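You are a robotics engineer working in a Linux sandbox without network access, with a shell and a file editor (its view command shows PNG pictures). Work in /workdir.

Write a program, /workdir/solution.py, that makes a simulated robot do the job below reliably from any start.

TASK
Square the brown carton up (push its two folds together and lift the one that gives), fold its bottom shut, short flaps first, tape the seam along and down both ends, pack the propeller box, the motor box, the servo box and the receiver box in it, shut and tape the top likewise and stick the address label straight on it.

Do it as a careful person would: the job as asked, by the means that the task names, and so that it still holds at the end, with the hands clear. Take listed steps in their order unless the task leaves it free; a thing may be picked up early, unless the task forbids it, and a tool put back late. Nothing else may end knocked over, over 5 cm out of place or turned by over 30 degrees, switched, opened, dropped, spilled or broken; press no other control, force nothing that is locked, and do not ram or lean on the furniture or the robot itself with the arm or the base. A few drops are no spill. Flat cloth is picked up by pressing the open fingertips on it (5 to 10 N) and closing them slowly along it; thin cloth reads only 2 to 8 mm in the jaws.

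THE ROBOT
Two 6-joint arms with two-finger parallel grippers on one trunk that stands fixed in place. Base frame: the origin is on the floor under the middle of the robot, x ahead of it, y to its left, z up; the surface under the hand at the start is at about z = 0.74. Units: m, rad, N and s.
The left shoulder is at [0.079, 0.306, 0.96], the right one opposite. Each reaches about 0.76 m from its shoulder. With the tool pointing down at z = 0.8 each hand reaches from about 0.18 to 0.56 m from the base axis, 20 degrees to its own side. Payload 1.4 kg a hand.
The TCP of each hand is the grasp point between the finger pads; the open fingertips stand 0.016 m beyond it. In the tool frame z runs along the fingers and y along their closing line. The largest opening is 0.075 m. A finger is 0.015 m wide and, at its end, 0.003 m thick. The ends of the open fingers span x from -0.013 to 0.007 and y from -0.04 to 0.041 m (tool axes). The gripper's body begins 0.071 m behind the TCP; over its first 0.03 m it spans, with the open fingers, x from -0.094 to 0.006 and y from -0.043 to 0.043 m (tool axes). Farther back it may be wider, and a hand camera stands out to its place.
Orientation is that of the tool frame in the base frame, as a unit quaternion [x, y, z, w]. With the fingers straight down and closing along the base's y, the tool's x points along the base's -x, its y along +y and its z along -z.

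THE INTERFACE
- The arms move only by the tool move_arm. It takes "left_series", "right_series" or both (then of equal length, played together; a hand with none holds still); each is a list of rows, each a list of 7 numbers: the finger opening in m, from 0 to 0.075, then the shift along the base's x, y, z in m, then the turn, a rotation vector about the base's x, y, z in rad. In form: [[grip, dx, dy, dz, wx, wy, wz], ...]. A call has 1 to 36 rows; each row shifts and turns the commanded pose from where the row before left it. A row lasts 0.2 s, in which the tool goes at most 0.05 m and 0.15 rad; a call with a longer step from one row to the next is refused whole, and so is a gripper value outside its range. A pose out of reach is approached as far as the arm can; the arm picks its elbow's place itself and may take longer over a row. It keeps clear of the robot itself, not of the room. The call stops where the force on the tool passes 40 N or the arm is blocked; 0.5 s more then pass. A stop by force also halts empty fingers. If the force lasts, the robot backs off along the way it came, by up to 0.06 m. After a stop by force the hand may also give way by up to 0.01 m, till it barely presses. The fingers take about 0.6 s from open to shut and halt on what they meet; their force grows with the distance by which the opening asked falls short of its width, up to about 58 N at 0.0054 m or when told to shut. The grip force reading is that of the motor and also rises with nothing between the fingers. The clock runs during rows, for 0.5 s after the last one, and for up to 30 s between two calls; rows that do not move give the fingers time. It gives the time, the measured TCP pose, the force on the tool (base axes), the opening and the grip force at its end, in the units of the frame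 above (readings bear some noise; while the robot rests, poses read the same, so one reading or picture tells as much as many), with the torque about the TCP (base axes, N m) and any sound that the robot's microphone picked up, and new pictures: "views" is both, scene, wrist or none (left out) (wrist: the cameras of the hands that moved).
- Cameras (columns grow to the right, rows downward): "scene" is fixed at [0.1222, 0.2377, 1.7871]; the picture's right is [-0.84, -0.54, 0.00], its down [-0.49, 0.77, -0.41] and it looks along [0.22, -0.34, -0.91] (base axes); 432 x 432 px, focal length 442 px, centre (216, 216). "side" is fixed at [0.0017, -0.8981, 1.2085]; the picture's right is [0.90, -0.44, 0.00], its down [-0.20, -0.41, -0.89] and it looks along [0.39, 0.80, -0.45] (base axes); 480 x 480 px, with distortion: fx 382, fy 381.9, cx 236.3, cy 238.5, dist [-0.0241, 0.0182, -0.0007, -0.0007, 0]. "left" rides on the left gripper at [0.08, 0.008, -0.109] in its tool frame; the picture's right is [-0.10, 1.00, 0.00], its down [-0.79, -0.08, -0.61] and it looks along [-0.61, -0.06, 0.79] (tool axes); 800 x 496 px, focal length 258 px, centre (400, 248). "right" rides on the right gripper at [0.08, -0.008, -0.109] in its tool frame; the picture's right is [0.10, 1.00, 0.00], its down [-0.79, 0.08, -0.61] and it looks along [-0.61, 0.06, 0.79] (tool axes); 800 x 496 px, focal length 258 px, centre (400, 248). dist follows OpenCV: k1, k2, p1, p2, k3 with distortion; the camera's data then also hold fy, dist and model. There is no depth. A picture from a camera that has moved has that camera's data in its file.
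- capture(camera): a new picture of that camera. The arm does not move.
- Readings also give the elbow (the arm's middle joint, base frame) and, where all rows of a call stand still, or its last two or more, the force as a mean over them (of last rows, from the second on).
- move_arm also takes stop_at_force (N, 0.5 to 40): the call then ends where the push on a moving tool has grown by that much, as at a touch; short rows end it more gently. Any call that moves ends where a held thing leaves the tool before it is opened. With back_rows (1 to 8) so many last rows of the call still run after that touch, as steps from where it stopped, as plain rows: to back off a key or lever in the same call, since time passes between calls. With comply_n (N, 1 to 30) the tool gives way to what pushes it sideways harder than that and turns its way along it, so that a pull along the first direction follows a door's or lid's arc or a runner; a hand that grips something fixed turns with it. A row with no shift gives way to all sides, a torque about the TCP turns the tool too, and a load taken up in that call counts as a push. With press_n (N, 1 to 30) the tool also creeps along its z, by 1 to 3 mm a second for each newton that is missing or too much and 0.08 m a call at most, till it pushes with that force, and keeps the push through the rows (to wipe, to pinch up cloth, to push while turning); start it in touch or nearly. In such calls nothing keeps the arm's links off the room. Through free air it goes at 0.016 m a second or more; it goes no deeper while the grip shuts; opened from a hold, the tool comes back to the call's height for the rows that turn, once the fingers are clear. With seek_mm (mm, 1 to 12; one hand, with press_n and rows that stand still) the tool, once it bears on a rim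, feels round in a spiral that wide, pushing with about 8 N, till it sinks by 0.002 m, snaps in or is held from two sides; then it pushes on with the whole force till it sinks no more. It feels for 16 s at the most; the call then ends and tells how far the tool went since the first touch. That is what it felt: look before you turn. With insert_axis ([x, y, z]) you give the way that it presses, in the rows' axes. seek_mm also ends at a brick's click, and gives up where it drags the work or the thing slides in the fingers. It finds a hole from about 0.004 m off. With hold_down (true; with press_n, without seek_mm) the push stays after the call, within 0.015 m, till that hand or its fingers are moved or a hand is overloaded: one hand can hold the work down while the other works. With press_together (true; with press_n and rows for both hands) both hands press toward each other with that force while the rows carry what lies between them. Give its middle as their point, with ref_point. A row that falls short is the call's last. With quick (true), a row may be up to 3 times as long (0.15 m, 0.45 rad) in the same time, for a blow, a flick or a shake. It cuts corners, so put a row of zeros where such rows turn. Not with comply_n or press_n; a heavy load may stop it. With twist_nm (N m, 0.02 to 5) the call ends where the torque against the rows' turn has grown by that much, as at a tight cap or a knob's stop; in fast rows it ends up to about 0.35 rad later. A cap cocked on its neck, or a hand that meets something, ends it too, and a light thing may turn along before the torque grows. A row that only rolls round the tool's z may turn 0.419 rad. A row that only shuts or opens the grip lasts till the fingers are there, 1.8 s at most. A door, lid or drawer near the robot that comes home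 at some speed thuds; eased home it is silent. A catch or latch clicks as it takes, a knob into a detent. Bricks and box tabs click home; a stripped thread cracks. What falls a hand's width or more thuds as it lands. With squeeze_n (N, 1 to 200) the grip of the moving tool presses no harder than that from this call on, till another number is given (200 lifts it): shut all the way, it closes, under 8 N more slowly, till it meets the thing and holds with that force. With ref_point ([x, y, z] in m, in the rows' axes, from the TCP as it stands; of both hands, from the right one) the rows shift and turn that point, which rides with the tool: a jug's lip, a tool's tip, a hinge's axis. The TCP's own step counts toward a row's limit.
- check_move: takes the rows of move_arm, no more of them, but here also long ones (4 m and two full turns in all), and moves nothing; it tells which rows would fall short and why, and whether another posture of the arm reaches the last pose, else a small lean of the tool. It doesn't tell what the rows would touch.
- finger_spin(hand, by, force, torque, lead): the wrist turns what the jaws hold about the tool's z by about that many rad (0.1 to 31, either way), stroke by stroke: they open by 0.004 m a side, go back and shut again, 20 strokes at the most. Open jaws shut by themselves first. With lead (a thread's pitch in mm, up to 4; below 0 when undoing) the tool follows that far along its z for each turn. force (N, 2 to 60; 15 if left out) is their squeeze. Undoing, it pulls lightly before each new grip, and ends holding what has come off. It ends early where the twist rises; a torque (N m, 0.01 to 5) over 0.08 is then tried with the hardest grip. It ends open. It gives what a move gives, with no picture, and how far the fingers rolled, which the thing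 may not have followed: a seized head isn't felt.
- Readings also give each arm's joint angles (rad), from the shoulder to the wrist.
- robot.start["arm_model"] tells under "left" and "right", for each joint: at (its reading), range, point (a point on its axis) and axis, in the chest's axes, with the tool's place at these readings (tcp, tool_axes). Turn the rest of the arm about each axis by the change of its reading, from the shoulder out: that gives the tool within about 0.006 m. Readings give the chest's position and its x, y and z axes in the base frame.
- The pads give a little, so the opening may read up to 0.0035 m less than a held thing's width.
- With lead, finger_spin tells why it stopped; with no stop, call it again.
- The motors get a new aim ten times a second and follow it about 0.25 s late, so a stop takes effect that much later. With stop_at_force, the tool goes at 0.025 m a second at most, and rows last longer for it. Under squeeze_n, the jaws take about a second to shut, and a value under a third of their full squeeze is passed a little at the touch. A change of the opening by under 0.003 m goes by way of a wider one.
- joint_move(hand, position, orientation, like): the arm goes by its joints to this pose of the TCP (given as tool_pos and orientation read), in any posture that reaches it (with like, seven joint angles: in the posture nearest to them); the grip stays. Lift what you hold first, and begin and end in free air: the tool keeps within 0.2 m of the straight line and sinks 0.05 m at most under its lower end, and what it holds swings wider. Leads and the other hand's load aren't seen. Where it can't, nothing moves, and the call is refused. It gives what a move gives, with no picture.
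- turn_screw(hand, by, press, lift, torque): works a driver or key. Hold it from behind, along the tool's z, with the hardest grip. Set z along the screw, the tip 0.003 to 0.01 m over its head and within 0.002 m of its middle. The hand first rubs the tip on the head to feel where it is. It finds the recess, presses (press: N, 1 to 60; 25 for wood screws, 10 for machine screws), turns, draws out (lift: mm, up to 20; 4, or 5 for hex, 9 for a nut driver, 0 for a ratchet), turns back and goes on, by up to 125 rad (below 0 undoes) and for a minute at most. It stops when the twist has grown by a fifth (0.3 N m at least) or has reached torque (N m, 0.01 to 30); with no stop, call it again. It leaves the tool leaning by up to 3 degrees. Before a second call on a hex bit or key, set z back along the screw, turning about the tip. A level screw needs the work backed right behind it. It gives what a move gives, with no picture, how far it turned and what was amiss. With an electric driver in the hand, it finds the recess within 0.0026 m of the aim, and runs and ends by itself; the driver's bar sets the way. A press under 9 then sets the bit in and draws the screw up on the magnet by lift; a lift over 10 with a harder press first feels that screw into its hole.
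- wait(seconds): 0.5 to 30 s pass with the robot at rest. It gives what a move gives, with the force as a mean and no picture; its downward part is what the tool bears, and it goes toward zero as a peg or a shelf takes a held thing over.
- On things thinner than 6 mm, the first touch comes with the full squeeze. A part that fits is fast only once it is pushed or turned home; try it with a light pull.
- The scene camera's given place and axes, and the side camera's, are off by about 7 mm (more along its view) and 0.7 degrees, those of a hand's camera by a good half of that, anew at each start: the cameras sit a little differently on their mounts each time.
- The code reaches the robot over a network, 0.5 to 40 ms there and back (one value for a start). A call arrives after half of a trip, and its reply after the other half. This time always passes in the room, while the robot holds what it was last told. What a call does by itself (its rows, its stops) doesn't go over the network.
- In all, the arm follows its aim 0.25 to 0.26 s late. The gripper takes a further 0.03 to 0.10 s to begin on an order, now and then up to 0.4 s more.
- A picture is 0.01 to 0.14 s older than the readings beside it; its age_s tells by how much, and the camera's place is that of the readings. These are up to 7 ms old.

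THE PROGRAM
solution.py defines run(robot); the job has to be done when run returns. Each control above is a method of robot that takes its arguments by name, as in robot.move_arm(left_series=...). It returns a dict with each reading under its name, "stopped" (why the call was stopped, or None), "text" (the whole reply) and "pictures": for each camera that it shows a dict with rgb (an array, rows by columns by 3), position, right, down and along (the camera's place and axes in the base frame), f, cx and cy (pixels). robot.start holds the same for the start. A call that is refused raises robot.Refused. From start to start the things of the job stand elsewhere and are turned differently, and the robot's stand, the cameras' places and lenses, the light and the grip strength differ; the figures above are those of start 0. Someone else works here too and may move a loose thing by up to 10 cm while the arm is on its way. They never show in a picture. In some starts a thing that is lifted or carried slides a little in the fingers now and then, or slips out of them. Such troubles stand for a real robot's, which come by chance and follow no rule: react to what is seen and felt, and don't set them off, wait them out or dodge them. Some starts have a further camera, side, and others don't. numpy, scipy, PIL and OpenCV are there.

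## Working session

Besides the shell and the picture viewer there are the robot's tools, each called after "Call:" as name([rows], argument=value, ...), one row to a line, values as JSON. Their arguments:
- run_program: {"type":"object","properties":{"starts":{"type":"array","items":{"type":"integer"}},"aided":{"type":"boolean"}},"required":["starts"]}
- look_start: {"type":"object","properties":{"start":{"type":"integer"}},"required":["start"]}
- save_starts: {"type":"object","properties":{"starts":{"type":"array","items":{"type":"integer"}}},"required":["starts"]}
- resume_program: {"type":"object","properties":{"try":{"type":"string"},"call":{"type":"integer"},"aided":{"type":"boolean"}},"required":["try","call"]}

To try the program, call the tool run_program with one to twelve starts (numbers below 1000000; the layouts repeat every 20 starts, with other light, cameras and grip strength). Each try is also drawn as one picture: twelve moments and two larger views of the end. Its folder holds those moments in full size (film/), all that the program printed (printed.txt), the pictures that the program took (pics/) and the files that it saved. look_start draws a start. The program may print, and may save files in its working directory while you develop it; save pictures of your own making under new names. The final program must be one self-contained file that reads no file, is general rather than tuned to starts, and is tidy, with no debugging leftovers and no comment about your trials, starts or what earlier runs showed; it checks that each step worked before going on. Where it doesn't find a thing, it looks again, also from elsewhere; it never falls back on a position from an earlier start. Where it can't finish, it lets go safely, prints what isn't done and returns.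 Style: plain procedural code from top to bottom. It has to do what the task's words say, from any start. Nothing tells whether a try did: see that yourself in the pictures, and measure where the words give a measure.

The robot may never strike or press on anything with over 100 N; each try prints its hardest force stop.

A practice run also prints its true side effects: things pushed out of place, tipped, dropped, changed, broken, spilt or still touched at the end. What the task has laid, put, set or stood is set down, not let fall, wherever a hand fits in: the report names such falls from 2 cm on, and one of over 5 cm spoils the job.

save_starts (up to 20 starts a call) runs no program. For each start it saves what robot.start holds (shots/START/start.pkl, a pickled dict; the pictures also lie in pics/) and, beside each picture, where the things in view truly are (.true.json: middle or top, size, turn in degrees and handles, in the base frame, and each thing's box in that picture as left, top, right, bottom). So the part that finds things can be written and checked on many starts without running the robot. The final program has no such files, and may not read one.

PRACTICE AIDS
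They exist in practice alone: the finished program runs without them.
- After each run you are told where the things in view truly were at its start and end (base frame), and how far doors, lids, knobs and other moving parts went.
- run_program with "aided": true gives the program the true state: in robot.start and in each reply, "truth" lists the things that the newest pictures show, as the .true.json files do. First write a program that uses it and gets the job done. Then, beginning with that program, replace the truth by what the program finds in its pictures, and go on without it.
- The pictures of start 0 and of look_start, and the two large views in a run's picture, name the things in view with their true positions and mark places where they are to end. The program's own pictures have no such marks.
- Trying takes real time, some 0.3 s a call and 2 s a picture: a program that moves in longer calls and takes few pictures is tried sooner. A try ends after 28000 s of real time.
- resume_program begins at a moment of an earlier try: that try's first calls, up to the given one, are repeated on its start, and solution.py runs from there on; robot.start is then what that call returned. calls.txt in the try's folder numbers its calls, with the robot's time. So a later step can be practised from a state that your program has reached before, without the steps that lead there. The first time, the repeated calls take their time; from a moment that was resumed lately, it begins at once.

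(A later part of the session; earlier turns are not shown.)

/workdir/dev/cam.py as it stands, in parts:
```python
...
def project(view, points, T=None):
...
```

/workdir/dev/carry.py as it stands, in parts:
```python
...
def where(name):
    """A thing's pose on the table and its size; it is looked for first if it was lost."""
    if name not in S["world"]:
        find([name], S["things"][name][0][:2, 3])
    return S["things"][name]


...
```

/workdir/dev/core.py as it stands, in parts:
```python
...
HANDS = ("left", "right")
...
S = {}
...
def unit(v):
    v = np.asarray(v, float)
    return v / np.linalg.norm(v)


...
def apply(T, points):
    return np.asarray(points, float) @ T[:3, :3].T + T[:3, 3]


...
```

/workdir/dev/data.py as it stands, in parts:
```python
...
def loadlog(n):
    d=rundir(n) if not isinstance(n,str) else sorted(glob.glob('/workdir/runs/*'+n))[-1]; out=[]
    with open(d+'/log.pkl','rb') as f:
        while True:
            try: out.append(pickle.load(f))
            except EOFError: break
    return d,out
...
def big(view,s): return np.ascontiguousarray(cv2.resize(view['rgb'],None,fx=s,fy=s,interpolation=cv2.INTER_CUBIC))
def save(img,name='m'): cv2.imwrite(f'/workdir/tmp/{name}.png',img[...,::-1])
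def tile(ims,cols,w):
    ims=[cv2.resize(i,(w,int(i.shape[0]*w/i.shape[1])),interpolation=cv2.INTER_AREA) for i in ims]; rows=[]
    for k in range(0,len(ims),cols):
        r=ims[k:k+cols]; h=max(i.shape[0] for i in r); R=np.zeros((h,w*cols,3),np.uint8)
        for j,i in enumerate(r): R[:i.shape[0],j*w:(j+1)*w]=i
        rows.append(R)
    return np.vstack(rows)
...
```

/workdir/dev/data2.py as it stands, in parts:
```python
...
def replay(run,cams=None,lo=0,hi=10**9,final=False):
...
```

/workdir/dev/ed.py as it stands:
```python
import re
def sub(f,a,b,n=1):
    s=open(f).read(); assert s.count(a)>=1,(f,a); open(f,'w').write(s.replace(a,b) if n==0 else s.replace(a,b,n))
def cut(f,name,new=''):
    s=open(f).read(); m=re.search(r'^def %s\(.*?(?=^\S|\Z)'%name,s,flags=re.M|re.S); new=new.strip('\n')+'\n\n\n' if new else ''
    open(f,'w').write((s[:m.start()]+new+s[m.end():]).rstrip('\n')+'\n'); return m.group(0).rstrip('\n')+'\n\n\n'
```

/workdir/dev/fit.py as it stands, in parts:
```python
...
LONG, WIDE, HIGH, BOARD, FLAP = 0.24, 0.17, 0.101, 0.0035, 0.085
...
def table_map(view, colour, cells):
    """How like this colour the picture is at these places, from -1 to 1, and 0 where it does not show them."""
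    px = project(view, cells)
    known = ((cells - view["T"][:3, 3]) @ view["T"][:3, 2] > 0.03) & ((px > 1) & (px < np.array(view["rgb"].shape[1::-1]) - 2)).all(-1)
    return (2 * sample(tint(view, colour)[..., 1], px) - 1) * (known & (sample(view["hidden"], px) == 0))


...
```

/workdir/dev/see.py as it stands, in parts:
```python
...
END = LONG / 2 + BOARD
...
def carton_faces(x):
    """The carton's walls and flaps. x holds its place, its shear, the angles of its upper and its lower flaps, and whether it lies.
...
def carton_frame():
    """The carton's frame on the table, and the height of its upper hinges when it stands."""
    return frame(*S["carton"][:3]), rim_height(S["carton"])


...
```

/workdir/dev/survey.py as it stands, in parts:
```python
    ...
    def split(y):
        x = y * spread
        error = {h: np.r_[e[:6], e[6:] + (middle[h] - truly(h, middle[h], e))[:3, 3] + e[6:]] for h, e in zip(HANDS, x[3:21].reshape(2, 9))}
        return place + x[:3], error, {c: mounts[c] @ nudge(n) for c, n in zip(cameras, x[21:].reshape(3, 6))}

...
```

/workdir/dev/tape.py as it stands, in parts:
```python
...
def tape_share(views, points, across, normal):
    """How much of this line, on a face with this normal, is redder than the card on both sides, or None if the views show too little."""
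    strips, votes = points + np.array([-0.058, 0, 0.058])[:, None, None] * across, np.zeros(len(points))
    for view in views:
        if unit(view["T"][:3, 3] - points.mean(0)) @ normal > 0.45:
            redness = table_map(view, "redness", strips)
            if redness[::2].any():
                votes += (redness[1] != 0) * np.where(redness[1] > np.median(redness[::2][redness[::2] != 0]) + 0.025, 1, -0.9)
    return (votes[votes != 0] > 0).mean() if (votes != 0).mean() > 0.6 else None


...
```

```bash
cd /workdir/dev; cat > t_tape.py <<'E'
import sys
from data2 import *
from tape import *
run,lo,hi=sys.argv[1],int(sys.argv[2]),int(sys.argv[3])
views=list(replay(run,None,lo,hi)); views=[v for v in views if v['camera']!='side']
d,L=loadlog(run); st=[e for e in L if e[0]<=hi+2][-1][4]; S['carton']=st['carton']; F,top=carton_frame()
stretches = [("right", np.linspace([0, -0.11, 0], [0, 0.11, 0], 24), Z)]
stretches += [(hand, np.linspace([0, s * END, -0.012], [0, s * END, -0.03], 8), s * F[:3, 1]) for hand, s in zip(HANDS, (1, -1))]
ims=[big(v,2) for v in views]
for hand,points,normal in stretches:
    points = apply(F, points + (top + BOARD) * Z)
    strips=points + np.array([-0.058, 0, 0.058])[:, None, None] * F[:3,0]
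    print(normal.round(2),tape_share(views,points,F[:3,0],normal))
    for v,im in zip(views,ims):
        c=unit(v["T"][:3, 3] - points.mean(0)) @ normal
        r=table_map(v,'redness',strips)
        print('  ',v['k'],v['camera'],round(c,2),tape_share([v],points,F[:3,0],normal),[round(float(np.median(x[x!=0])),3) if x.any() else None for x in r])
        if c>0.3:
            for q in project(v,strips.reshape(-1,3)): cv2.circle(im,tuple(((q+.5)*2).astype(int).tolist()),2,(0,255,0),-1)
out=[]
for v,im in zip(views,ims):
    p=project(v,carton_faces(S['carton']).reshape(-1,3)); lo_=np.maximum(p.min(0)*2-20,0).astype(int); hi_=(p.max(0)*2+20).astype(int); out.append(im[lo_[1]:hi_[1],lo_[0]:hi_[0]])
save(tile(out,3,450))
E
python3 t_tape.py 067_start2 335 339
```

```text
[0. 0. 1.] 1.0
   335 left 0.41 None [0.611, 0.734, 0.62]
   336 right 0.81 1.0 [0.622, 0.727, 0.62]
   339 scene 0.87 1.0 [0.616, 0.683, 0.618]
[-0.56  0.83  0.  ] None
   335 left 0.54 None [0.664, None, 0.64]
   336 right -0.33 None [0.619, 0.734, 0.606]
   339 scene 0.38 None [0.665, 0.625, 0.643]
[ 0.56 -0.83 -0.  ] None
   335 left -0.84 None [0.62, 0.728, 0.62]
   336 right -0.45 None [0.618, None, None]
   339 scene -0.57 None [0.608, 0.711, 0.615]
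```

View /workdir/tmp/m.png

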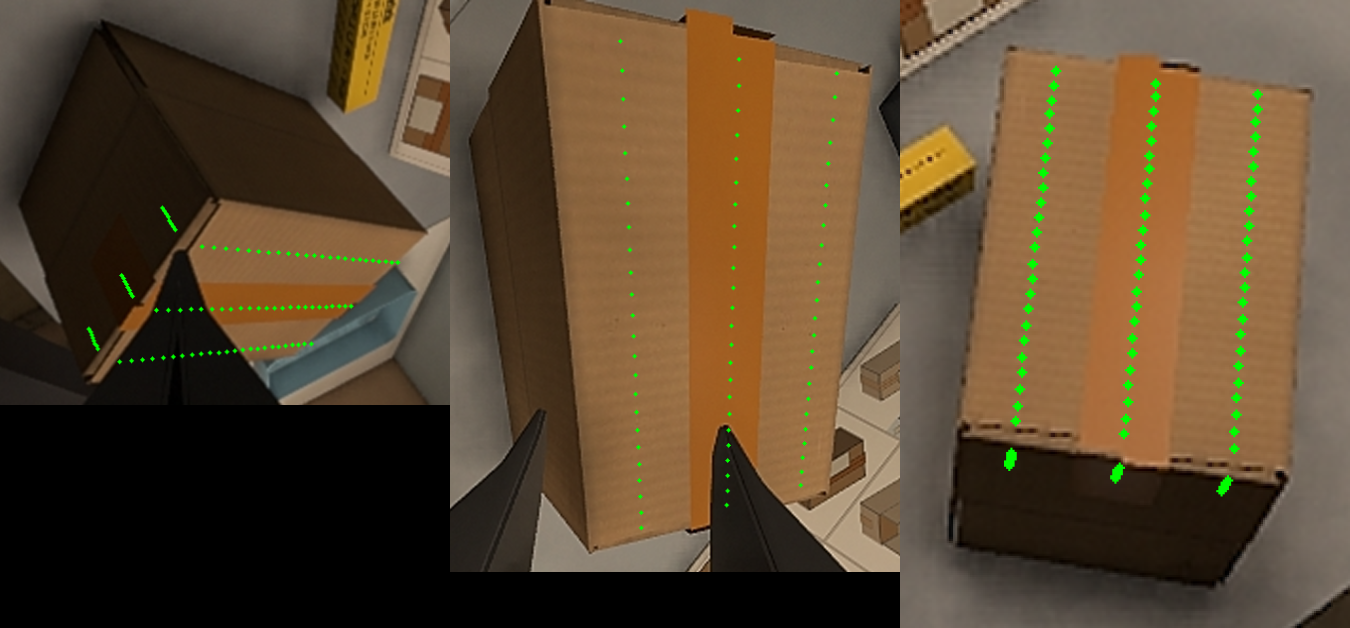

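```bash
cd /workdir/dev; python3 - <<'E'
from ed import *
sub('tape.py','np.where(redness[1] > np.median(redness[::2][redness[::2] != 0]) + 0.025, 1, -0.9)','np.where(np.abs(redness[1] - np.median(redness[::2][redness[::2] != 0])) > 0.022, 1, -0.45)')
sub('tape.py','is redder than the card on both sides','differs in colour from the card on both sides')
E
python3 build.py dev; (nohup ./D "20 21 22 23 24 25 26 27 28 29" "30 31 32 33 34 35 36 37 38 39" > ../tmp/dryall.txt 2>&1 &)
```

```text
2161 lines
```

Call:
run_program(starts=[2,11,16,6], aided=true)

```text
start 2: the program ran to its end; ended at 743 s after 402 calls; force stops 0; side effects: none; picture: runs/068_start2/film.png
truly, at the start (base frame, m): brown carton middle [0.401, -0.038, 0.742], turned -103.0 degrees; propeller box middle [0.577, -0.165, 0.757], turned -105.0 degrees; brown carton inside top [0.357, -0.029, 0.828], turned -103.0 degrees; motor box middle [0.305, 0.18, 0.76], turned 82.0 degrees; servo box middle [0.456, 0.267, 0.758], turned -66.0 degrees; receiver box middle [0.465, 0.155, 0.753], turned 115.0 degrees; address label middle [0.581, 0.193, 0.815], turned -103.0 degrees; brown carton back bottom flap middle [0.272, -0.184, 0.752], turned to 0.0 degrees (shut 90.0, open 0.0); brown carton back wall middle [0.364, -0.204, 0.752], turned to 178.0 degrees (shut 90.0, open 0.0); brown carton front bottom flap middle [0.309, -0.018, 0.742], turned to 0.0 degrees (shut 90.0, open 0.0); brown carton right bottom flap middle [0.268, -0.219, 0.745], turned to -0.0 degrees (shut 90.0, open 0.0); brown carton left bottom flap middle [0.321, 0.016, 0.749], turned to 0.0 degrees (shut 90.0, open 0.0); brown carton right wall middle [0.356, -0.239, 0.745], turned to 2.0 degrees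 (shut 90.0, open 0.0); brown carton left wall middle [0.409, -0.004, 0.749], turned to 2.0 degrees (shut 90.0, open 0.0); brown carton back top flap middle [0.455, -0.225, 0.752], turned to 0.0 degrees (shut 90.0, open 0.0); brown carton front top flap middle [0.493, -0.059, 0.742], turned to 0.0 degrees (shut 90.0, open 0.0)
truly, at the end (base frame, m): brown carton middle [0.326, -0.143, 0.876], turned -52.0 degrees; propeller box middle [0.278, -0.434, 0.757], turned -30.0 degrees; brown carton inside top [0.395, -0.09, 0.921], turned -52.0 degrees; motor box middle [0.305, 0.18, 0.76], turned 82.0 degrees; servo box middle [0.456, 0.267, 0.758], turned -66.0 degrees; receiver box middle [0.215, -0.493, 0.753], turned 150.0 degrees; address label middle [0.581, 0.193, 0.815], turned -103.0 degrees; red tape gun middle [0.47, -0.482, 0.769], turned 30.0 degrees; brown carton right wall middle [0.472, -0.188, 0.876], turned to 87.9 degrees (shut 90.0, open 0.0); brown carton right bottom flap middle [0.446, -0.153, 0.923], turned to 90.5 degrees (shut 90.0, open 0.0); brown carton front bottom flap middle [0.36, -0.116, 0.927], turned to 90.3 degrees (shut 90.0, open 0.0); folded t-shirt middle [0.063, -0.777, 0.769], turned 169.0 degrees; brown carton front top flap middle [0.326, -0.144, 0.783], turned to -0.7 degrees (shut 90.0, open 0.0); folded t-shirt middle [0.072, -0.782, 0.749], turned 166.0 degrees; brown carton right top flap middle [0.472, -0.188, 0.787], turned to -0.0 degrees (shut 90.0, open 0.0); washing basket middle [0.444, -0.802, 0.775], turned 167.0 degrees
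truly, parts that move: brown carton back bottom flap turns from 90 (shut) to 0 (open) degrees: 0 at the start, 0 to 90.3 on the way, 90.3 at the end; brown carton back wall turns from 90 (shut) to 0 (open) degrees: 178 at the start, 45 to 178 on the way, 92.1 at the end; brown carton front bottom flap turns from 90 (shut) to 0 (open) degrees: 0 at the start, -0.8 to 90.3 on the way, 90.3 at the end; brown carton right bottom flap turns from 90 (shut) to 0 (open) degrees: -0 at the start, -0.8 to 147.8 on the way, 90.5 at the end; brown carton left bottom flap turns from 90 (shut) to 0 (open) degrees: 0 at the start, -21.6 to 150.1 on the way, 90.8 at the end; brown carton right wall turns from 90 (shut) to 0 (open) degrees: 2 at the start, 2 to 135 on the way, 87.9 at the end; brown carton left wall turns from 90 (shut) to 0 (open) degrees: 2 at the start, 2 to 135 on the way, 87.9 at the end; brown carton back top flap turns from 90 (shut) to 0 (open) degrees: 0 at the start, -4.8 to 5 on the way, 1.7 at the end
call 290 trouble: an arm fell short @ roll<tape_off<tape_seam
call 335 trouble: an arm fell short @ roll<tape_off<tape_seam
call 382 trouble: an arm fell short @ roll<tape_off<tape_seam
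NOT DONE 5 tape the bottom
end: call 402 t 742.9 wall 809 yaw -52 tilt 90 FB=90 RB=90

start 11: the program ran to its end; ended at 79 s after 48 calls; force stops 0; side effects: none; picture: runs/068_start11/film.png
truly, at the start (base frame, m): brown carton middle [0.333, -0.047, 0.742], turned -107.0 degrees; propeller box middle [0.477, -0.165, 0.757], turned -105.0 degrees; brown carton inside top [0.29, -0.034, 0.828], turned -107.0 degrees; motor box middle [0.233, 0.183, 0.76], turned -108.0 degrees; servo box middle [0.314, 0.253, 0.758], turned 67.0 degrees; receiver box middle [0.345, 0.146, 0.753], turned 84.0 degrees; address label middle [0.514, 0.22, 0.815], turned -121.0 degrees; brown carton left wall middle [0.343, -0.014, 0.749], turned to 2.0 degrees (shut 90.0, open 0.0); brown carton back wall middle [0.283, -0.209, 0.752], turned to 178.0 degrees (shut 90.0, open 0.0); brown carton front bottom flap middle [0.243, -0.019, 0.742], turned to 0.0 degrees (shut 90.0, open 0.0); brown carton front top flap middle [0.422, -0.075, 0.742], turned to 0.0 degrees (shut 90.0, open 0.0); brown carton left bottom flap middle [0.257, 0.013, 0.749], turned to 0.0 degrees (shut 90.0, open 0.0); brown carton left top flap middle [0.429, -0.04, 0.749], turned to 0.0 degrees (shut 90.0, open 0.0); brown carton back bottom flap middle [0.193, -0.182, 0.752], turned to 0.0 degrees (shut 90.0, open 0.0); brown carton back top flap middle [0.372, -0.237, 0.752], turned to 0.0 degrees (shut 90.0, open 0.0); label feeder middle [0.537, 0.206, 0.777], turned -121.0 degrees
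truly, at the end (base frame, m): brown carton middle [0.333, -0.047, 0.742], turned -107.0 degrees; propeller box middle [0.477, -0.165, 0.757], turned -105.0 degrees; brown carton inside top [0.29, -0.034, 0.828], turned -107.0 degrees; motor box middle [0.233, 0.183, 0.76], turned -108.0 degrees; servo box middle [0.314, 0.253, 0.758], turned 67.0 degrees; receiver box middle [0.345, 0.146, 0.753], turned 84.0 degrees; address label middle [0.514, 0.22, 0.815], turned -121.0 degrees; red tape gun middle [0.325, -0.469, 0.769], turned 4.0 degrees; brown carton right top flap middle [0.358, -0.27, 0.745], turned to -0.0 degrees (shut 90.0, open 0.0); brown carton right wall middle [0.272, -0.243, 0.745], turned to 2.0 degrees (shut 90.0, open 0.0); brown carton back top flap middle [0.372, -0.237, 0.752], turned to 0.0 degrees (shut 90.0, open 0.0); brown carton back wall middle [0.283, -0.209, 0.752], turned to 178.0 degrees (shut 90.0, open 0.0); brown carton right bottom flap middle [0.186, -0.216, 0.745], turned to -0.0 degrees (shut 90.0, open 0.0); washing basket middle [0.344, -0.802, 0.775], turned 167.0 degrees; brown carton back bottom flap middle [0.193, -0.182, 0.752], turned to 0.0 degrees (shut 90.0, open 0.0); label feeder middle [0.537, 0.206, 0.777], turned -121.0 degrees
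truly, parts that move: brown carton left wall turns from 90 (shut) to 0 (open) degrees: 2 at the start, 2 to 2 on the way, 2 at the end; brown carton back wall turns from 90 (shut) to 0 (open) degrees: 178 at the start, 178 to 178 on the way, 178 at the end; brown carton front bottom flap turns from 90 (shut) to 0 (open) degrees: 0 at the start, 0 to 0 on the way, 0 at the end; brown carton front top flap turns from 90 (shut) to 0 (open) degrees: 0 at the start, 0 to 0 on the way, 0 at the end; brown carton left bottom flap turns from 90 (shut) to 0 (open) degrees: 0 at the start, 0 to 0 on the way, 0 at the end; brown carton left top flap turns from 90 (shut) to 0 (open) degrees: 0 at the start, 0 to 0 on the way, 0 at the end; brown carton back bottom flap turns from 90 (shut) to 0 (open) degrees: 0 at the start, 0 to 0 on the way, 0 at the end; brown carton back top flap turns from 90 (shut) to 0 (open) degrees: 0 at the start, 0 to 0 on the way, 0 at the end
call 29 trouble: an arm fell short @ travel<survey<look_round
call 35 trouble: the right hand cannot reach that far @ survey<look_round
call 41 trouble: the right hand cannot reach that far @ survey<look_round
NOT DONE 0 find the things
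end: call 48 t 79.1 wall 87 mid 0.308 -0.128 0.007 yaw -107 tilt 0

start 16: the program ran to its end; ended at 463 s after 308 calls; force stops 4, the hardest at 42 N; side effects: none; picture: runs/068_start16/film.png
truly, at the start (base frame, m): brown carton middle [0.261, -0.147, 0.742], turned -93.0 degrees; propeller box middle [0.445, -0.3, 0.757], turned -107.0 degrees; brown carton inside top [0.216, -0.145, 0.828], turned -93.0 degrees; motor box middle [0.278, 0.066, 0.76], turned -82.0 degrees; servo box middle [0.362, 0.098, 0.758], turned -107.0 degrees; receiver box middle [0.272, 0.171, 0.753], turned -18.0 degrees; address label middle [0.519, 0.094, 0.815], turned -107.0 degrees; brown carton front top flap middle [0.355, -0.151, 0.742], turned to 0.0 degrees (shut 90.0, open 0.0); brown carton back top flap middle [0.347, -0.321, 0.752], turned to 0.0 degrees (shut 90.0, open 0.0); brown carton left top flap middle [0.352, -0.116, 0.749], turned to 0.0 degrees (shut 90.0, open 0.0); brown carton back wall middle [0.253, -0.316, 0.752], turned to 178.0 degrees (shut 90.0, open 0.0); brown carton left wall middle [0.262, -0.112, 0.749], turned to 2.0 degrees (shut 90.0, open 0.0); brown carton right top flap middle [0.342, -0.355, 0.745], turned to -0.0 degrees (shut 90.0, open 0.0); brown carton right wall middle [0.252, -0.352, 0.745], turned to 2.0 degrees (shut 90.0, open 0.0); brown carton front bottom flap middle [0.167, -0.142, 0.742], turned to 0.0 degrees (shut 90.0, open 0.0); brown carton back bottom flap middle [0.159, -0.312, 0.752], turned to 0.0 degrees (shut 90.0, open 0.0)
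truly, at the end (base frame, m): brown carton middle [0.35, -0.085, 0.742], turned -95.0 degrees; propeller box middle [0.319, -0.578, 0.757], turned -179.0 degrees; brown carton inside top [0.306, -0.081, 0.829], turned -95.0 degrees; motor box middle [0.279, 0.07, 0.76], turned -86.0 degrees; servo box middle [0.244, -0.456, 0.758], turned 90.0 degrees; receiver box middle [0.272, 0.171, 0.753], turned -18.0 degrees; address label middle [0.519, 0.094, 0.815], turned -107.0 degrees; brown carton right wall middle [0.332, -0.289, 0.745], turned to 2.0 degrees (shut 90.0, open 0.0); brown carton right bottom flap middle [0.242, -0.281, 0.745], turned to -0.1 degrees (shut 90.0, open 0.0); red tape gun middle [0.478, -0.624, 0.769], turned 21.0 degrees; brown carton back wall middle [0.335, -0.254, 0.752], turned to 178.0 degrees (shut 90.0, open 0.0); brown carton back bottom flap middle [0.242, -0.246, 0.751], turned to 0.5 degrees (shut 90.0, open 0.0); brown carton right top flap middle [0.422, -0.297, 0.745], turned to 0.3 degrees (shut 90.0, open 0.0); brown carton back top flap middle [0.429, -0.262, 0.752], turned to 0.1 degrees (shut 90.0, open 0.0); carton leaflet middle [0.647, -0.303, 0.873], turned -103.0 degrees
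truly, parts that move: brown carton front top flap turns from 90 (shut) to 0 (open) degrees: 0 at the start, 0 to 1.1 on the way, 0.4 at the end; brown carton back top flap turns from 90 (shut) to 0 (open) degrees: 0 at the start, 0 to 0.5 on the way, 0.1 at the end; brown carton left top flap turns from 90 (shut) to 0 (open) degrees: 0 at the start, -0.7 to 0.4 on the way, -0.5 at the end; brown carton back wall turns from 90 (shut) to 0 (open) degrees: 178 at the start, 178 to 178 on the way, 178 at the end; brown carton left wall turns from 90 (shut) to 0 (open) degrees: 2 at the start, 2 to 2 on the way, 2 at the end; brown carton right top flap turns from 90 (shut) to 0 (open) degrees: -0 at the start, -0 to 0.3 on the way, 0.3 at the end; brown carton right wall turns from 90 (shut) to 0 (open) degrees: 2 at the start, 2 to 2 on the way, 2 at the end; brown carton front bottom flap turns from 90 (shut) to 0 (open) degrees: 0 at the start, 0 to 0.4 on the way, 0 at the end
call 20 trouble: an arm fell short @ travel<survey<look_round
call 159 trouble: stopped in row 9 (left hand): the arm was blocked (hand on something outside); the command @ push_folds<open_up<square_up
call 190 trouble: stopped in row 9 (left hand): the force on the tool passed its limit at 40 N (the readings @ push_folds<open_up<square_up
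call 222 trouble: stopped in row 9 (left hand): the force on the tool passed its limit at 40 N (the readings @ push_folds<open_up<square_up
call 254 trouble: stopped in row 9 (left hand): the force on the tool passed its limit at 40 N (the readings @ push_folds<open_up<square_up
call 300 trouble: stopped in row 9 (left hand): the force on the tool passed its limit at 42 N (the readings @ push_folds<open_up<square_up
NOT DONE 1 square the carton up
end: call 308 t 462.9 wall 447 mid 0.343 -0.170 0.007 yaw -95 tilt 0 LW=2

start 6: the program ran to its end; ended at 1411 s after 743 calls; force stops 0; side effects: none; picture: runs/068_start6/film.png
truly, at the start (base frame, m): brown carton middle [0.466, -0.095, 0.742], turned -99.0 degrees; propeller box middle [0.627, -0.215, 0.757], turned -105.0 degrees; brown carton inside top [0.422, -0.088, 0.828], turned -99.0 degrees; motor box middle [0.452, 0.133, 0.76], turned 12.0 degrees; servo box middle [0.387, 0.27, 0.758], turned -98.0 degrees; receiver box middle [0.49, 0.239, 0.753], turned 149.0 degrees; address label middle [0.643, 0.128, 0.815], turned -92.0 degrees; red tape gun middle [0.411, -0.451, 0.769], turned -25.0 degrees; brown carton right bottom flap middle [0.344, -0.283, 0.745], turned to -0.0 degrees (shut 90.0, open 0.0); brown carton left bottom flap middle [0.382, -0.046, 0.749], turned to 0.0 degrees (shut 90.0, open 0.0); brown carton back bottom flap middle [0.346, -0.248, 0.752], turned to 0.0 degrees (shut 90.0, open 0.0); brown carton right wall middle [0.433, -0.297, 0.745], turned to 2.0 degrees (shut 90.0, open 0.0); brown carton front bottom flap middle [0.373, -0.08, 0.742], turned to 0.0 degrees (shut 90.0, open 0.0); brown carton left wall middle [0.471, -0.06, 0.749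], turned to 2.0 degrees (shut 90.0, open 0.0); brown carton back wall middle [0.439, -0.262, 0.752], turned to 178.0 degrees (shut 90.0, open 0.0); label feeder middle [0.669, 0.127, 0.777], turned -92.0 degrees
truly, at the end (base frame, m): brown carton middle [0.471, -0.048, 0.792], turned -57.0 degrees; address label middle [0.643, 0.128, 0.815], turned -92.0 degrees; red tape gun middle [0.381, -0.587, 0.769], turned 10.0 degrees; brown carton right top flap middle [0.442, -0.164, 0.839], turned to 90.0 degrees (shut 90.0, open 0.0); brown carton right wall middle [0.466, -0.2, 0.792], turned to 88.2 degrees (shut 90.0, open 0.0); brown carton back wall middle [0.328, -0.147, 0.792], turned to 91.8 degrees (shut 90.0, open 0.0); folded t-shirt middle [0.113, -0.827, 0.769], turned 169.0 degrees; brown carton back top flap middle [0.365, -0.123, 0.843], turned to 90.1 degrees (shut 90.0, open 0.0); folded t-shirt middle [0.122, -0.832, 0.749], turned 166.0 degrees
truly, parts that move: brown carton right bottom flap turns from 90 (shut) to 0 (open) degrees: -0 at the start, -0.7 to 146.9 on the way, 89.7 at the end; brown carton left bottom flap turns from 90 (shut) to 0 (open) degrees: 0 at the start, -22.3 to 149.8 on the way, 89.7 at the end; brown carton back bottom flap turns from 90 (shut) to 0 (open) degrees: 0 at the start, 0 to 90.3 on the way, 90 at the end; brown carton right wall turns from 90 (shut) to 0 (open) degrees: 2 at the start, 2 to 135 on the way, 88.2 at the end; brown carton front bottom flap turns from 90 (shut) to 0 (open) degrees: 0 at the start, -1.3 to 90.3 on the way, 90 at the end; brown carton left wall turns from 90 (shut) to 0 (open) degrees: 2 at the start, 2 to 135 on the way, 88.2 at the end; brown carton back wall turns from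 90 (shut) to 0 (open) degrees: 178 at the start, 45 to 178 on the way, 91.8 at the end; brown carton back top flap turns from 90 (shut) to 0 (open) degrees: 0 at the start, -0.4 to 90.3 on the way, 90.1 at the end
call 632 trouble: an arm fell short @ roll<tape_off<tape_seam
call 678 trouble: an arm fell short @ roll<tape_off<tape_seam
call 725 trouble: an arm fell short @ roll<tape_off<tape_seam
NOT DONE 10 tape the top
end: call 743 t 1410.6 wall 1628 mid 0.399 -0.098 0.052 yaw -57 tilt 90 BT=90 RT=90
```

```bash
cd /workdir/dev; cat ../tmp/dryall.txt | cut -c1-260; python3 - <<'E'
import pickle
for run,calls in (('068_start2',(290,)),('068_start11',(29,)),('068_start16',(20,159,190)),('068_start6',(632,))):
    with open(f'/workdir/runs/{run}/log.pkl','rb') as f:
        while True:
            try: e=pickle.load(f)
            except EOFError: break
            if e[0] in calls: print(run,e[0],e[3]['text'][:900].split('left_tool_pos')[0]); print({k:v for k,v in e[3].items() if 'joint' in k})
E
```

```text
== 0 t=948 calls=398 cpu=49 gun:r(180, 0, 0)->[ 240 -640]-10 pro:r(0, 0, 0)->[ 480 -600]90 mot:l(180, 0, 0)->[280  60]30 rec:r(180, 0, 0)->[ 200 -520]60 [0,0] [12,0] ser:l(180, 0, 0)->[300  80]30 (-10,-90)
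== 1 t=952 calls=410 cpu=82 gun:r(180, -20, 0)->[ 460 -440]-10 pro:r(0, 10, 0)->[ 220 -380]90 ser:l(180, 0, 0)->[300 200]-0 [0,-12] [12,0] gun:r(180, 0, 0)->[ 380 -420]30 mot:l(0, 0, 0)->[ 240 -220]30 rec:l(0, 0, 0)->[260 100]30 (20,90)
== 2 t=899 calls=376 cpu=115 gun:r(180, -20, 0)->[ 260 -500]-0 pro:r(180, -10, 0)->[ 480 -480]90 rec:r(0, -10, -16)->[ 220 -360]-0 [6,0] ser:l(180, 20, 0)->[ 260 -220]120 (0,90)
== 3 t=919 calls=387 cpu=96 gun:r(180, 0, 0)->[ 520 -500]40 pro:r(180, -10, -8)->[ 340 -500]150 [12,0] mot:r(270, -20, 0)->[ 280 -300]30 ser:l(0, 0, 0)->[360 100]60 rec:l(180, 0, 0)->[360  80]-0 (-10,90)
== 4 t=933 calls=389 cpu=59 gun:r(180, 0, 0)->[ 280 -580]-0 pro:r(0, 0, 0)->[ 500 -460]60 ser:r(0, 0, 0)->[ 200 -500]90 [-12,0] [0,0] rec:l(180, 0, 0)->[280  80]60 (0,90)
== 5 t=923 calls=384 cpu=60 gun:r(180, -10, 0)->[ 280 -560]-0 pro:r(0, 0, 0)->[ 500 -460]60 mot:l(180, 0, 0)->[300 120]-0 [0,0] ser:l(180, 10, 0)->[300  80]30 rec:l(0, 0, 0)->[300  80]30 (0,90)
== 6 t=913 calls=394 cpu=76 gun:r(180, 0, 0)->[ 420 -540]-10 pro:r(180, -10, -8)->[ 280 -440]-0 [6,0] gun:r(180, 0, 0)->[ 460 -440]40 mot:l(180, 0, 0)->[380 100]-0 ser:l(0, 0, 0)->[380 100]-0 rec:l(0, 0, 0)->[380 100]-0 (0,90)
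== 7 t=933 calls=397 cpu=50 gun:r(180, -10, 0)->[ 220 -540]-10 pro:r(0, 0, 0)->[ 440 -540]150 mot:l(0, 0, 0)->[300 120]-0 [0,-12] [12,0] ser:l(180, -10, 0)->[280  80]30 rec:l(180, 0, 0)->[280  80]30 (0,90)
== 8 t=921 calls=396 cpu=49 gun:r(180, -10, 0)->[ 260 -500]-0 pro:r(180, 0, 0)->[ 480 -480]90 [0,-6] [-6,6] mot:l(180, 0, 0)->[260 100]30 ser:l(180, 0, 0)->[240 100]90 rec:l(180, 0, 0)->[240 100]90 (-30,-90)
== 9 t=895 calls=376 cpu=57 gun:r(180, 0, 0)->[ 220 -580]-10 pro:r(0, 0, 0)->[ 460 -540]60 [0,-6] [12,0] ser:l(0, 0, 0)->[280  80]30 (0,90)
== 10 t=898 calls=374 cpu=54 gun:r(180, -10, 0)->[ 260 -540]-0 pro:r(180, 0, 0)->[ 480 -540]90 [0,0] ser:l(0, 0, 0)->[320 100]-0 rec:l(0, 0, 0)->[320 100]-0 (0,90)
== 11 t=86 calls=53 cpu=9 TROUBLE Trouble: there is no place to put the gun @plan_move<move<make_room<square_up<attempt TROUBLE Trouble: there is no place to put the gun @plan_move<move<make_room<square_up<attempt TROUBLE Trouble: there is no place to put the 
== 12 t=888 calls=374 cpu=105 gun:r(180, 0, 0)->[ 300 -520]10 pro:r(0, 0, 24)->[ 560 -540]90 [24,0] ser:l(0, 0, 0)->[360 120]90 rec:r(0, 20, -8)->[ 300 -300]120 (-30,-90)
== 13 t=928 calls=386 cpu=104 gun:r(180, -10, 0)->[ 260 -540]-0 pro:r(0, 0, 0)->[ 520 -420]60 [6,-12] [6,6] ser:l(0, 0, 0)->[320 100]-0 rec:l(0, 0, 0)->[320 100]-0 (0,90)
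== 14 t=878 calls=362 cpu=52 gun:r(180, 0, 0)->[ 200 -620]-0 pro:r(180, 0, 8)->[ 460 -640]60 mot:l(180, 0, 0)->[340  60]-0 [0,0] (-40,-90)
== 15 t=958 calls=403 cpu=93 gun:r(180, 0, 0)->[ 460 -440]-10 pro:r(0, 20, 0)->[ 220 -380]90 [0,0] gun:r(180, 0, 0)->[ 420 -400]40 mot:l(90, 0, 0)->[ 240 -220]30 ser:l(0, 10, 0)->[ 220 -180]90 rec:l(0, 10, 0)->[ 220 -180]90 (0,90)
== 16 t=887 calls=363 cpu=57 gun:r(0, 0, 0)->[ 280 -600]-0 pro:r(0, 10, 0)->[ 460 -540]-0 [-6,0] [0,0] (0,90)
== 17 t=887 calls=363 cpu=131 gun:r(180, 0, 0)->[ 280 -580]-0 [6,-6] mot:l(0, 0, 0)->[340 140]-0 ser:l(0, 0, 0)->[300  60]60 (0,90)
== 18 t=915 calls=385 cpu=48 gun:r(180, 0, 0)->[ 200 -520]-0 pro:r(180, 0, 0)->[ 480 -540]-0 mot:l(90, 0, 0)->[260 120]-0 [0,0] [6,0] ser:l(0, 0, 0)->[260  80]60 (0,90)
== 19 t=908 calls=375 cpu=72 gun:r(180, 0, 0)->[ 280 -580]-0 mot:r(0, 0, 0)->[ 200 -480]60 [6,-6] ser:l(0, 0, 0)->[340 100]-0 rec:l(180, 0, 0)->[340 100]-0 (0,90)
carry<clamp_and_carry<stand_up l label 32:2
clamp_and_carry<stand_up l label 32:1
let_up<tape_off<tape_seam b arms 20:-17 21:-17 22:-17 23:-17 24:-17 25:-17 26:-16 27:-17 28:-17 29:-17
let_up<tape_off<tape_seam b arms 30:-17 32:-16 33:-17 34:-17 35:-17 36:-17 37:-17 38:-17 39:-17
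lower<meet_folds<drag r gun 33:3
lower<meet_folds<drag r stand 24:3
press_down<tape_off<tape_seam b arms 20:-12 21:-13 22:-13 23:-12 24:-12 25:-12 26:-12 27:-12 28:-13 29:-12
press_down<tape_off<tape_seam b arms 30:-12 32:-15 33:-12 34:-12 35:-13 36:-12 37:-12 38:-12 39:-12
push_folds<drag<square_up r stand 24:-9
push_folds<drag<square_up r stand 36:1
put<move<fetch l J3 22:2
put<move<make_room r J3 34:0
release<put<move r leaflet 23:4
release<put<put_away r leaflet 23:4
release<stow<pack r carton 20:-5 21:-5 22:-5 23:-5 24:-5 25:-5 26:-5 27:-5 28:-5 29:-5
release<stow<pack r carton 30:-5 32:-5 33:-5 34:-5 35:-5 37:-5 38:-5 39:-5
roll<tape_off<tape_seam b arms 20:-18 21:-17 22:-17 23:-18 24:-18 25:-18 26:-18 27:-18 28:-17 29:-18
roll<tape_off<tape_seam b arms 30:-18 32:-18 33:-18 34:-18 35:-17 36:-18 37:-18 38:-18 39:-18
roll<tape_on<tape_seam r leaflet 36:-1
take<fetch<stow r leaflet 36:4
take<move<fetch l label 29:1
take<move<make_room r stand 21:-0 22:-2
take<move<make_room r stand 33:-4
take<move<make_room r table 22:3
take<move<make_room r table 32:4
travel<hover<press_down b arms 20:-11 21:-11 22:-11 23:-11 24:-11 25:-11 26:-11 27:-11 28:-11 29:-11
travel<hover<press_down b arms 30:-11 32:-11 33:-11 34:-11 35:-11 36:-11 37:-11 38:-11 39:-11
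travel<hover<take r stand 33:-4
travel<tape_on<tape_seam r leaflet 36:-5
068_start2 290 taken
{}
068_start11 29 taken
{}
068_start16 20 taken
{}
068_start16 159 taken
{}
068_start16 190 taken
{}
068_start6 632 taken
{}
```

```bash
cd /workdir/dev; ./G 068_start6 | grep -v "spot\|guess" | cut -c1-190
```

```text
1== MARK 0 find the things: call 1 t=1 wall 1 cpu 1
38  > survey [ 0.451 -0.176 -0.163] [0.368 1.651 2.408 2.969 1.8   1.635 2.155 3.319 0.794 1.745 1.965 1.217 2.148 0.59  0.779 2.139 2.388] 0.0001
38  > leaflet [ 0.264  0.033 -0.105] [ 0.26   0.033 -0.079] -13.8686 0.7783
51== MARK 1 square the carton up: call 51 t=108 wall 131 cpu 35
51  > move gun right (180, 0, 0) [ 0.36  -0.58   0.175] (180, 0, 0)
57  > shut gun 0.0217
67  > move propeller box right (0, -10, -8) [ 0.26  -0.48   0.524] (0, -10, 0)
76  > shut propeller box 0.037
85  > pitch [6, 0]
93  > table [-0.001 -0.001]
101  > sunk 0.0086
105  > height -0.0017
110  > show bent mid 0.464 -0.090 0.064 yaw -99 tilt 0 LW=135
114  > show bent mid 0.457 -0.145 0.087 yaw -99 tilt 0 LW=101
123  > carton 0.457 -0.155 yaw -8.9 sh -3 up [ 0 -1  4  1] lo [ 0  0  0 -1] L share 0.77 | TRUE mid 0.455 -0.157 0.089 yaw -99 tilt 0 LW=93
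124== MARK 2 stand it up: call 124 t=225 wall 227 cpu 42
148  > carton 0.395 -0.148 yaw 4.6 sh -1 up [ 4 -2  3 -1] lo [1 3 2 0]  share 0.84 | TRUE mid 0.396 -0.151 0.136 yaw -85 tilt 90 LW=88
158  > pinched [0.003 0.003]
174  > carton 0.402 -0.154 yaw 30.2 sh -1 up [ 4 -2 -5  1] lo [0 2 2 0]  share 0.77 | TRUE mid 0.404 -0.158 0.136 yaw -59 tilt 90 LB=-6 LW=88
175== MARK 3 fold the bottom's short flaps: call 175 t=308 wall 300 cpu 47
190  > carton 0.400 -0.152 yaw 30.0 sh -2 up [ 1 -1 96 94] lo [1 1 2 1]  share 0.78 | TRUE mid 0.399 -0.155 0.136 yaw -60 tilt 90 LB=91 LW=88 RB=89
191== MARK 4 fold the bottom's long flaps: call 191 t=350 wall 333 cpu 50
200  > show both mid 0.399 -0.153 0.136 yaw -58 tilt 90 BB=90 BT=2 FB=88 LB=91 LW=88 RB=90
209  > carton 0.401 -0.150 yaw 31.1 sh -2 up [53 52 88 88] lo [0 1 2 2]  share 0.83 | TRUE mid 0.400 -0.153 0.136 yaw -58 tilt 90 BB=53 FB=53 LB=91 LW=88 RB=89
210== MARK 5 tape the bottom: call 210 t=408 wall 388 cpu 53
216  > shut gun 0.022
#227 t=442 roll<tape_on R e=23,-28,-4 a=16 F=6,-9,-4 g=22.0  !['rip']
229  > show tape starts mid 0.401 -0.153 0.136 yaw -58 tilt 90 BB=90 FB=90 LB=91 LW=88 RB=90
#230 t=443 roll<tape_on R e=23,-27,-7 a=16 F=5,-8,-6 g=22.1  !['rip']
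#231 t=445 roll<tape_on R e=21,-25,0 a=13 F=5,-8,-2 g=22.1  !['rip']
#232 t=446 roll<tape_on R e=20,-21,1 a=11 F=3,-3,-1 g=22.1  !['rip']
#235 t=451 roll<tape_on R e=6,1,15 a=3 F=1,-2,4 g=22.0  !['rip']
#236 t=453 roll<tape_on R e=9,0,23 a=5 F=2,-0,5 g=22.0  !['rip']
#237 t=455 roll<tape_on R e=10,0,25 a=6 F=1,-0,6 g=22.0  !['rip']
#240 t=464 roll<tape_off R e=6,1,20 a=4 F=0,-0,3 g=22.0  !['rip, rip, rip']
#241 t=469 roll<tape_off R e=3,-9,-0 a=8 F=0,-4,3 g=22.0  !['rip, rip']
#247 t=479 roll<tape_off R e=3,-7,1 a=7 F=0,-3,2 g=22.0  !['rip']
#248 t=480 roll<tape_off R e=0,-1,-1 a=1 F=-0,-3,-4 g=22.0  !['rip']
#250 t=483 roll<tape_off R e=-6,24,-4 a=13 F=-5,4,-3 g=22.0  !['rip']
#252 t=486 roll<tape_off R e=-7,24,-0 a=11 F=-7,8,2 g=22.0  !['rip']
254  > show tape down mid 0.401 -0.157 0.136 yaw -58 tilt 90 BB=90 FB=90 LB=91 LW=88 RB=90
#259 t=499 roll<tape_off R e=-1,0,-7 a=1 F=0,-0,-6 g=22.0  !['snap']
277  > carton 0.407 -0.162 yaw 31.5 sh -2 up [90 90 90 90] lo [1 0 2 2]  share 0.84 | TRUE mid 0.407 -0.164 0.136 yaw -58 tilt 90 BB=90 FB=90 LB=91 LW=88 RB=90
277  > taped [0. 0. 1.] 1.0
277  > taped [-0.523  0.853  0.   ] 1.0
277  > taped [ 0.523 -0.853 -0.   ] None
280  > taped [ 0.523 -0.853 -0.   ] 1.0
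281== MARK 6 turn the carton over: call 281 t=548 wall 560 cpu 59
306  > carton 0.391 -0.176 yaw 9.4 sh -2 up [90 90 90 90] lo [1 0 2 0] L share 0.80 | TRUE mid 0.394 -0.178 0.089 yaw -80 tilt 180 BB=90 FB=90 LB=90 LW=88 RB=90
329  > carton 0.399 -0.152 yaw 26.9 sh 2 up [ 2  2  3 -1] lo [90 90 90 90]  share 0.79 | TRUE mid 0.400 -0.156 0.052 yaw -63 tilt 90 BB=90 FB=90 LB=90 LT=2 LW=88 RB=90
330== MARK 7 pack the boxes: call 330 t=638 wall 646 cpu 67
340  > shut propeller box 0.0348
356  > inside propeller box 0.0081
363  > carton 0.399 -0.150 yaw 26.8 sh 2 up [ 5  0  4 -1] lo [90 90 90 90]  share 0.81 | TRUE mid 0.400 -0.156 0.052 yaw -63 tilt 90 BB=90 FB=90 LB=90 LT=2 LW=88 RB=90
363  > move motor box left (90, 0, 0) [ 0.38  0.1  -0.  ] (180, 0, 0)
369  > shut motor box 0.051
392  > shut motor box 0.0526
405  > inside motor box 0.0045
412  > carton 0.399 -0.150 yaw 26.7 sh 2 up [ 5  0  4 -1] lo [90 90 90 90]  share 0.79 | TRUE mid 0.400 -0.156 0.052 yaw -63 tilt 90 BB=90 FB=90 LB=90 LT=2 LW=88 RB=90
412  > move servo box left (180, 0, 0) [ 0.38  0.1  -0.  ] (180, 0, 0)
421  > shut servo box 0.0416
445  > shut servo box 0.0419
460  > inside servo box 0.0044
467  > carton 0.399 -0.151 yaw 26.8 sh 2 up [ 4  0  4 -1] lo [90 90 90 90]  share 0.79 | TRUE mid 0.400 -0.156 0.052 yaw -63 tilt 90 BB=90 FB=90 LB=90 LT=2 LW=88 RB=90
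467  > move receiver box left (180, 0, 0) [ 0.38  0.1  -0.  ] (180, 0, 0)
478  > shut receiver box 0.0428
502  > shut receiver box 0.0432
518  > inside receiver box 0.004
525  > carton 0.402 -0.148 yaw 25.9 sh 2 up [ 4 -1  4 -1] lo [90 90 90 90]  share 0.78 | TRUE mid 0.402 -0.153 0.052 yaw -64 tilt 90 BB=90 FB=90 FT=-2 LB=90 LW=88 RB=90
526== MARK 8 fold the top's short flaps: call 526 t=970 wall 977 cpu 138
541  > carton 0.400 -0.147 yaw 25.1 sh 2 up [ 1 -1 60 80] lo [90 90 90 90]  share 0.82 | TRUE mid 0.399 -0.150 0.052 yaw -64 tilt 90 BB=90 FB=90 FT=-2 LB=90 LT=57 LW=88 RB=90 RT=76
542== MARK 9 fold the top's long flaps: call 542 t=1010 wall 1009 cpu 141
549  > pinched 0.003
560  > show lying mid 0.399 -0.150 0.052 yaw -65 tilt 90 BB=90 FB=90 LB=90 LT=89 LW=88 RB=90 RT=98
568  > show far mid 0.400 -0.152 0.052 yaw -65 tilt 90 BB=90 FB=90 FT=64 LB=90 LT=89 LW=88 RB=90 RT=87
578  > show ready mid 0.399 -0.152 0.052 yaw -65 tilt 90 FB=90 FT=90 LB=90 LT=90 LW=88 RB=90 RT=90
584  > show both mid 0.399 -0.152 0.052 yaw -65 tilt 90 BB=90 BT=88 FB=90 FT=90 LB=90 LT=90 LW=88 RB=90 RT=90
593  > carton 0.400 -0.150 yaw 24.4 sh 2 up [56 55 87 88] lo [90 90 90 90]  share 0.87 | TRUE mid 0.400 -0.152 0.052 yaw -65 tilt 90 BT=52 FB=90 FT=53 LB=90 LT=89 LW=88 RT=89
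594== MARK 10 tape the top: call 594 t=1115 wall 1118 cpu 145
600  > shut gun 0.0219
#610 t=1148 roll<tape_on R e=20,-28,-2 a=16 F=5,-9,-5 g=21.9  !['rip']
612  > show tape starts mid 0.400 -0.152 0.052 yaw -65 tilt 90 BT=90 FB=90 FT=90 LT=90 LW=88 RT=90
#613 t=1150 roll<tape_on R e=20,-27,-3 a=16 F=5,-8,-7 g=22.0  !['rip']
#614 t=1152 roll<tape_on R e=17,-22,4 a=12 F=5,-8,-2 g=22.0  !['rip']
#617 t=1157 roll<tape_on R e=6,1,16 a=4 F=1,-1,8 g=21.9  !['rip']
#618 t=1159 roll<tape_on R e=10,0,24 a=6 F=1,-1,4 g=21.9  !['rip']
#619 t=1161 roll<tape_on R e=11,1,25 a=6 F=2,-1,7 g=21.9  !['rip']
#622 t=1170 roll<tape_off R e=4,0,14 a=3 F=0,-2,3 g=21.9  !['rip, rip, rip']
#623 t=1174 roll<tape_off R e=0,-8,-2 a=7 F=0,-4,4 g=21.9  !['rip, rip']
#629 t=1185 roll<tape_off R e=1,-6,1 a=5 F=0,-3,2 g=21.9  !['rip']
#630 t=1186 roll<tape_off R e=3,-9,0 a=4 F=-0,-4,1 g=21.9  !['row 3 (row 3: the arm would meet the other arm; short by 0.005 m and 0.0 rad)', 'rip']
630Trouble: an arm fell short
630  > TROUBLE an arm fell short @ play<go<roll<<genexpr><tape_off<tape_seam
632  > show trouble mid 0.400 -0.152 0.052 yaw -65 tilt 90 BT=90 FT=90 LT=90 LW=88 RT=90
#637 t=1200 travel<park R e=4,2,-5 a=5 F=0,-1,-6 g=21.9  !['snap']
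644  > carton 0.405 -0.139 yaw 29.1 sh 2 up [90 90 90 90] lo [90 90 90 90]  share 0.83 | TRUE mid 0.406 -0.141 0.052 yaw -60 tilt 90 BT=90 FT=90 LT=90 LW=88 RT=90
#654 t=1238 roll<tape_on R e=26,-27,-2 a=16 F=8,-10,-5 g=22.0  !['rip, snap, rip']
656  > show tape starts mid 0.406 -0.141 0.052 yaw -60 tilt 90 BB=90 BT=90 FT=90 LT=90 LW=88 RT=90
#657 t=1240 roll<tape_on R e=26,-26,-4 a=16 F=6,-8,-8 g=22.4  !['snap, rip']
#658 t=1241 roll<tape_on R e=23,-25,1 a=13 F=7,-8,-5 g=22.4  !['rip']
#660 t=1243 roll<tape_on R e=8,-4,-6 a=3 F=0,2,-5 g=21.9  !['rip']
#662 t=1247 roll<tape_on R e=4,6,12 a=6 F=2,-1,5 g=21.8  !['rip']
#663 t=1250 roll<tape_on R e=9,6,22 a=7 F=1,-1,5 g=21.8  !['rip']
#664 t=1251 roll<tape_on R e=10,7,25 a=7 F=2,-1,5 g=21.8  !['rip']
#667 t=1260 roll<tape_off R e=6,6,21 a=6 F=1,-1,7 g=21.8  !['rip, rip, rip']
#668 t=1264 roll<tape_off R e=3,-7,0 a=5 F=0,-4,6 g=21.9  !['rip, rip']
#674 t=1274 roll<tape_off R e=3,-5,3 a=4 F=0,-3,6 g=21.9  !['rip']
#675 t=1276 roll<tape_off R e=2,-3,3 a=2 F=1,-3,4 g=21.9  !['rip']
#676 t=1277 roll<tape_off R e=3,-1,-5 a=5 F=0,-1,-4 g=21.8  !['row 2 (row 2: the arm would meet the other arm; short by 0.004 m and 0.0 rad)']
676Trouble: an arm fell short
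676  > TROUBLE an arm fell short @ play<go<roll<<genexpr><tape_off<tape_seam
678  > show trouble mid 0.406 -0.141 0.052 yaw -60 tilt 90 BB=90 BT=90 FT=90 LT=90 LW=88 RT=90
#683 t=1294 travel<park R e=6,-3,2 a=2 F=-1,0,-4 g=21.8  !['snap']
690  > carton 0.403 -0.120 yaw 30.6 sh 2 up [90 90 90 90] lo [90 90 90 90]  share 0.77 | TRUE mid 0.403 -0.122 0.052 yaw -59 tilt 90 BT=90 FT=90 LT=90 LW=88 RT=90
#700 t=1332 roll<tape_on R e=22,-27,2 a=16 F=6,-9,-4 g=21.8  !['rip']
702  > show tape starts mid 0.403 -0.122 0.052 yaw -59 tilt 90 BT=90 FT=90 LT=90 LW=88 RT=90
#703 t=1333 roll<tape_on R e=21,-26,0 a=16 F=5,-7,-7 g=21.8  !['rip']
#704 t=1335 roll<tape_on R e=6,-7,-2 a=4 F=2,-0,-4 g=21.8  !['rip']
#707 t=1342 roll<tape_on R e=10,-1,25 a=6 F=-0,-1,4 g=21.8  !['rip, rip']
#708 t=1343 roll<tape_on R e=10,0,26 a=6 F=2,0,6 g=21.8  !['rip']
#711 t=1352 roll<tape_off R e=5,-2,15 a=4 F=-0,-2,4 g=21.8  !['rip, rip, rip']
#712 t=1356 roll<tape_off R e=2,-7,1 a=6 F=0,-4,2 g=21.8  !['rip, rip']
#718 t=1367 roll<tape_off R e=2,-5,3 a=5 F=1,-4,2 g=21.8  !['rip']
#719 t=1368 roll<tape_off R e=3,-4,4 a=3 F=0,-4,-1 g=21.8  !['rip']
#723 t=1372 roll<tape_off R e=5,-6,-1 a=1 F=1,-5,-4 g=21.8  !['row 1 (row 1: the arm would meet the other arm; short by 0.003 m and 0.0 rad)']
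723Trouble: an arm fell short
723  > TROUBLE an arm fell short @ play<go<roll<<genexpr><tape_off<tape_seam
725  > show trouble mid 0.403 -0.122 0.052 yaw -59 tilt 90 BT=90 FT=90 LT=90 LW=88 RT=90
#730 t=1388 travel<park R e=6,-4,3 a=2 F=-3,2,-5 g=21.8  !['snap']
743  > show end mid 0.399 -0.098 0.052 yaw -57 tilt 90 BT=90 RT=90
```

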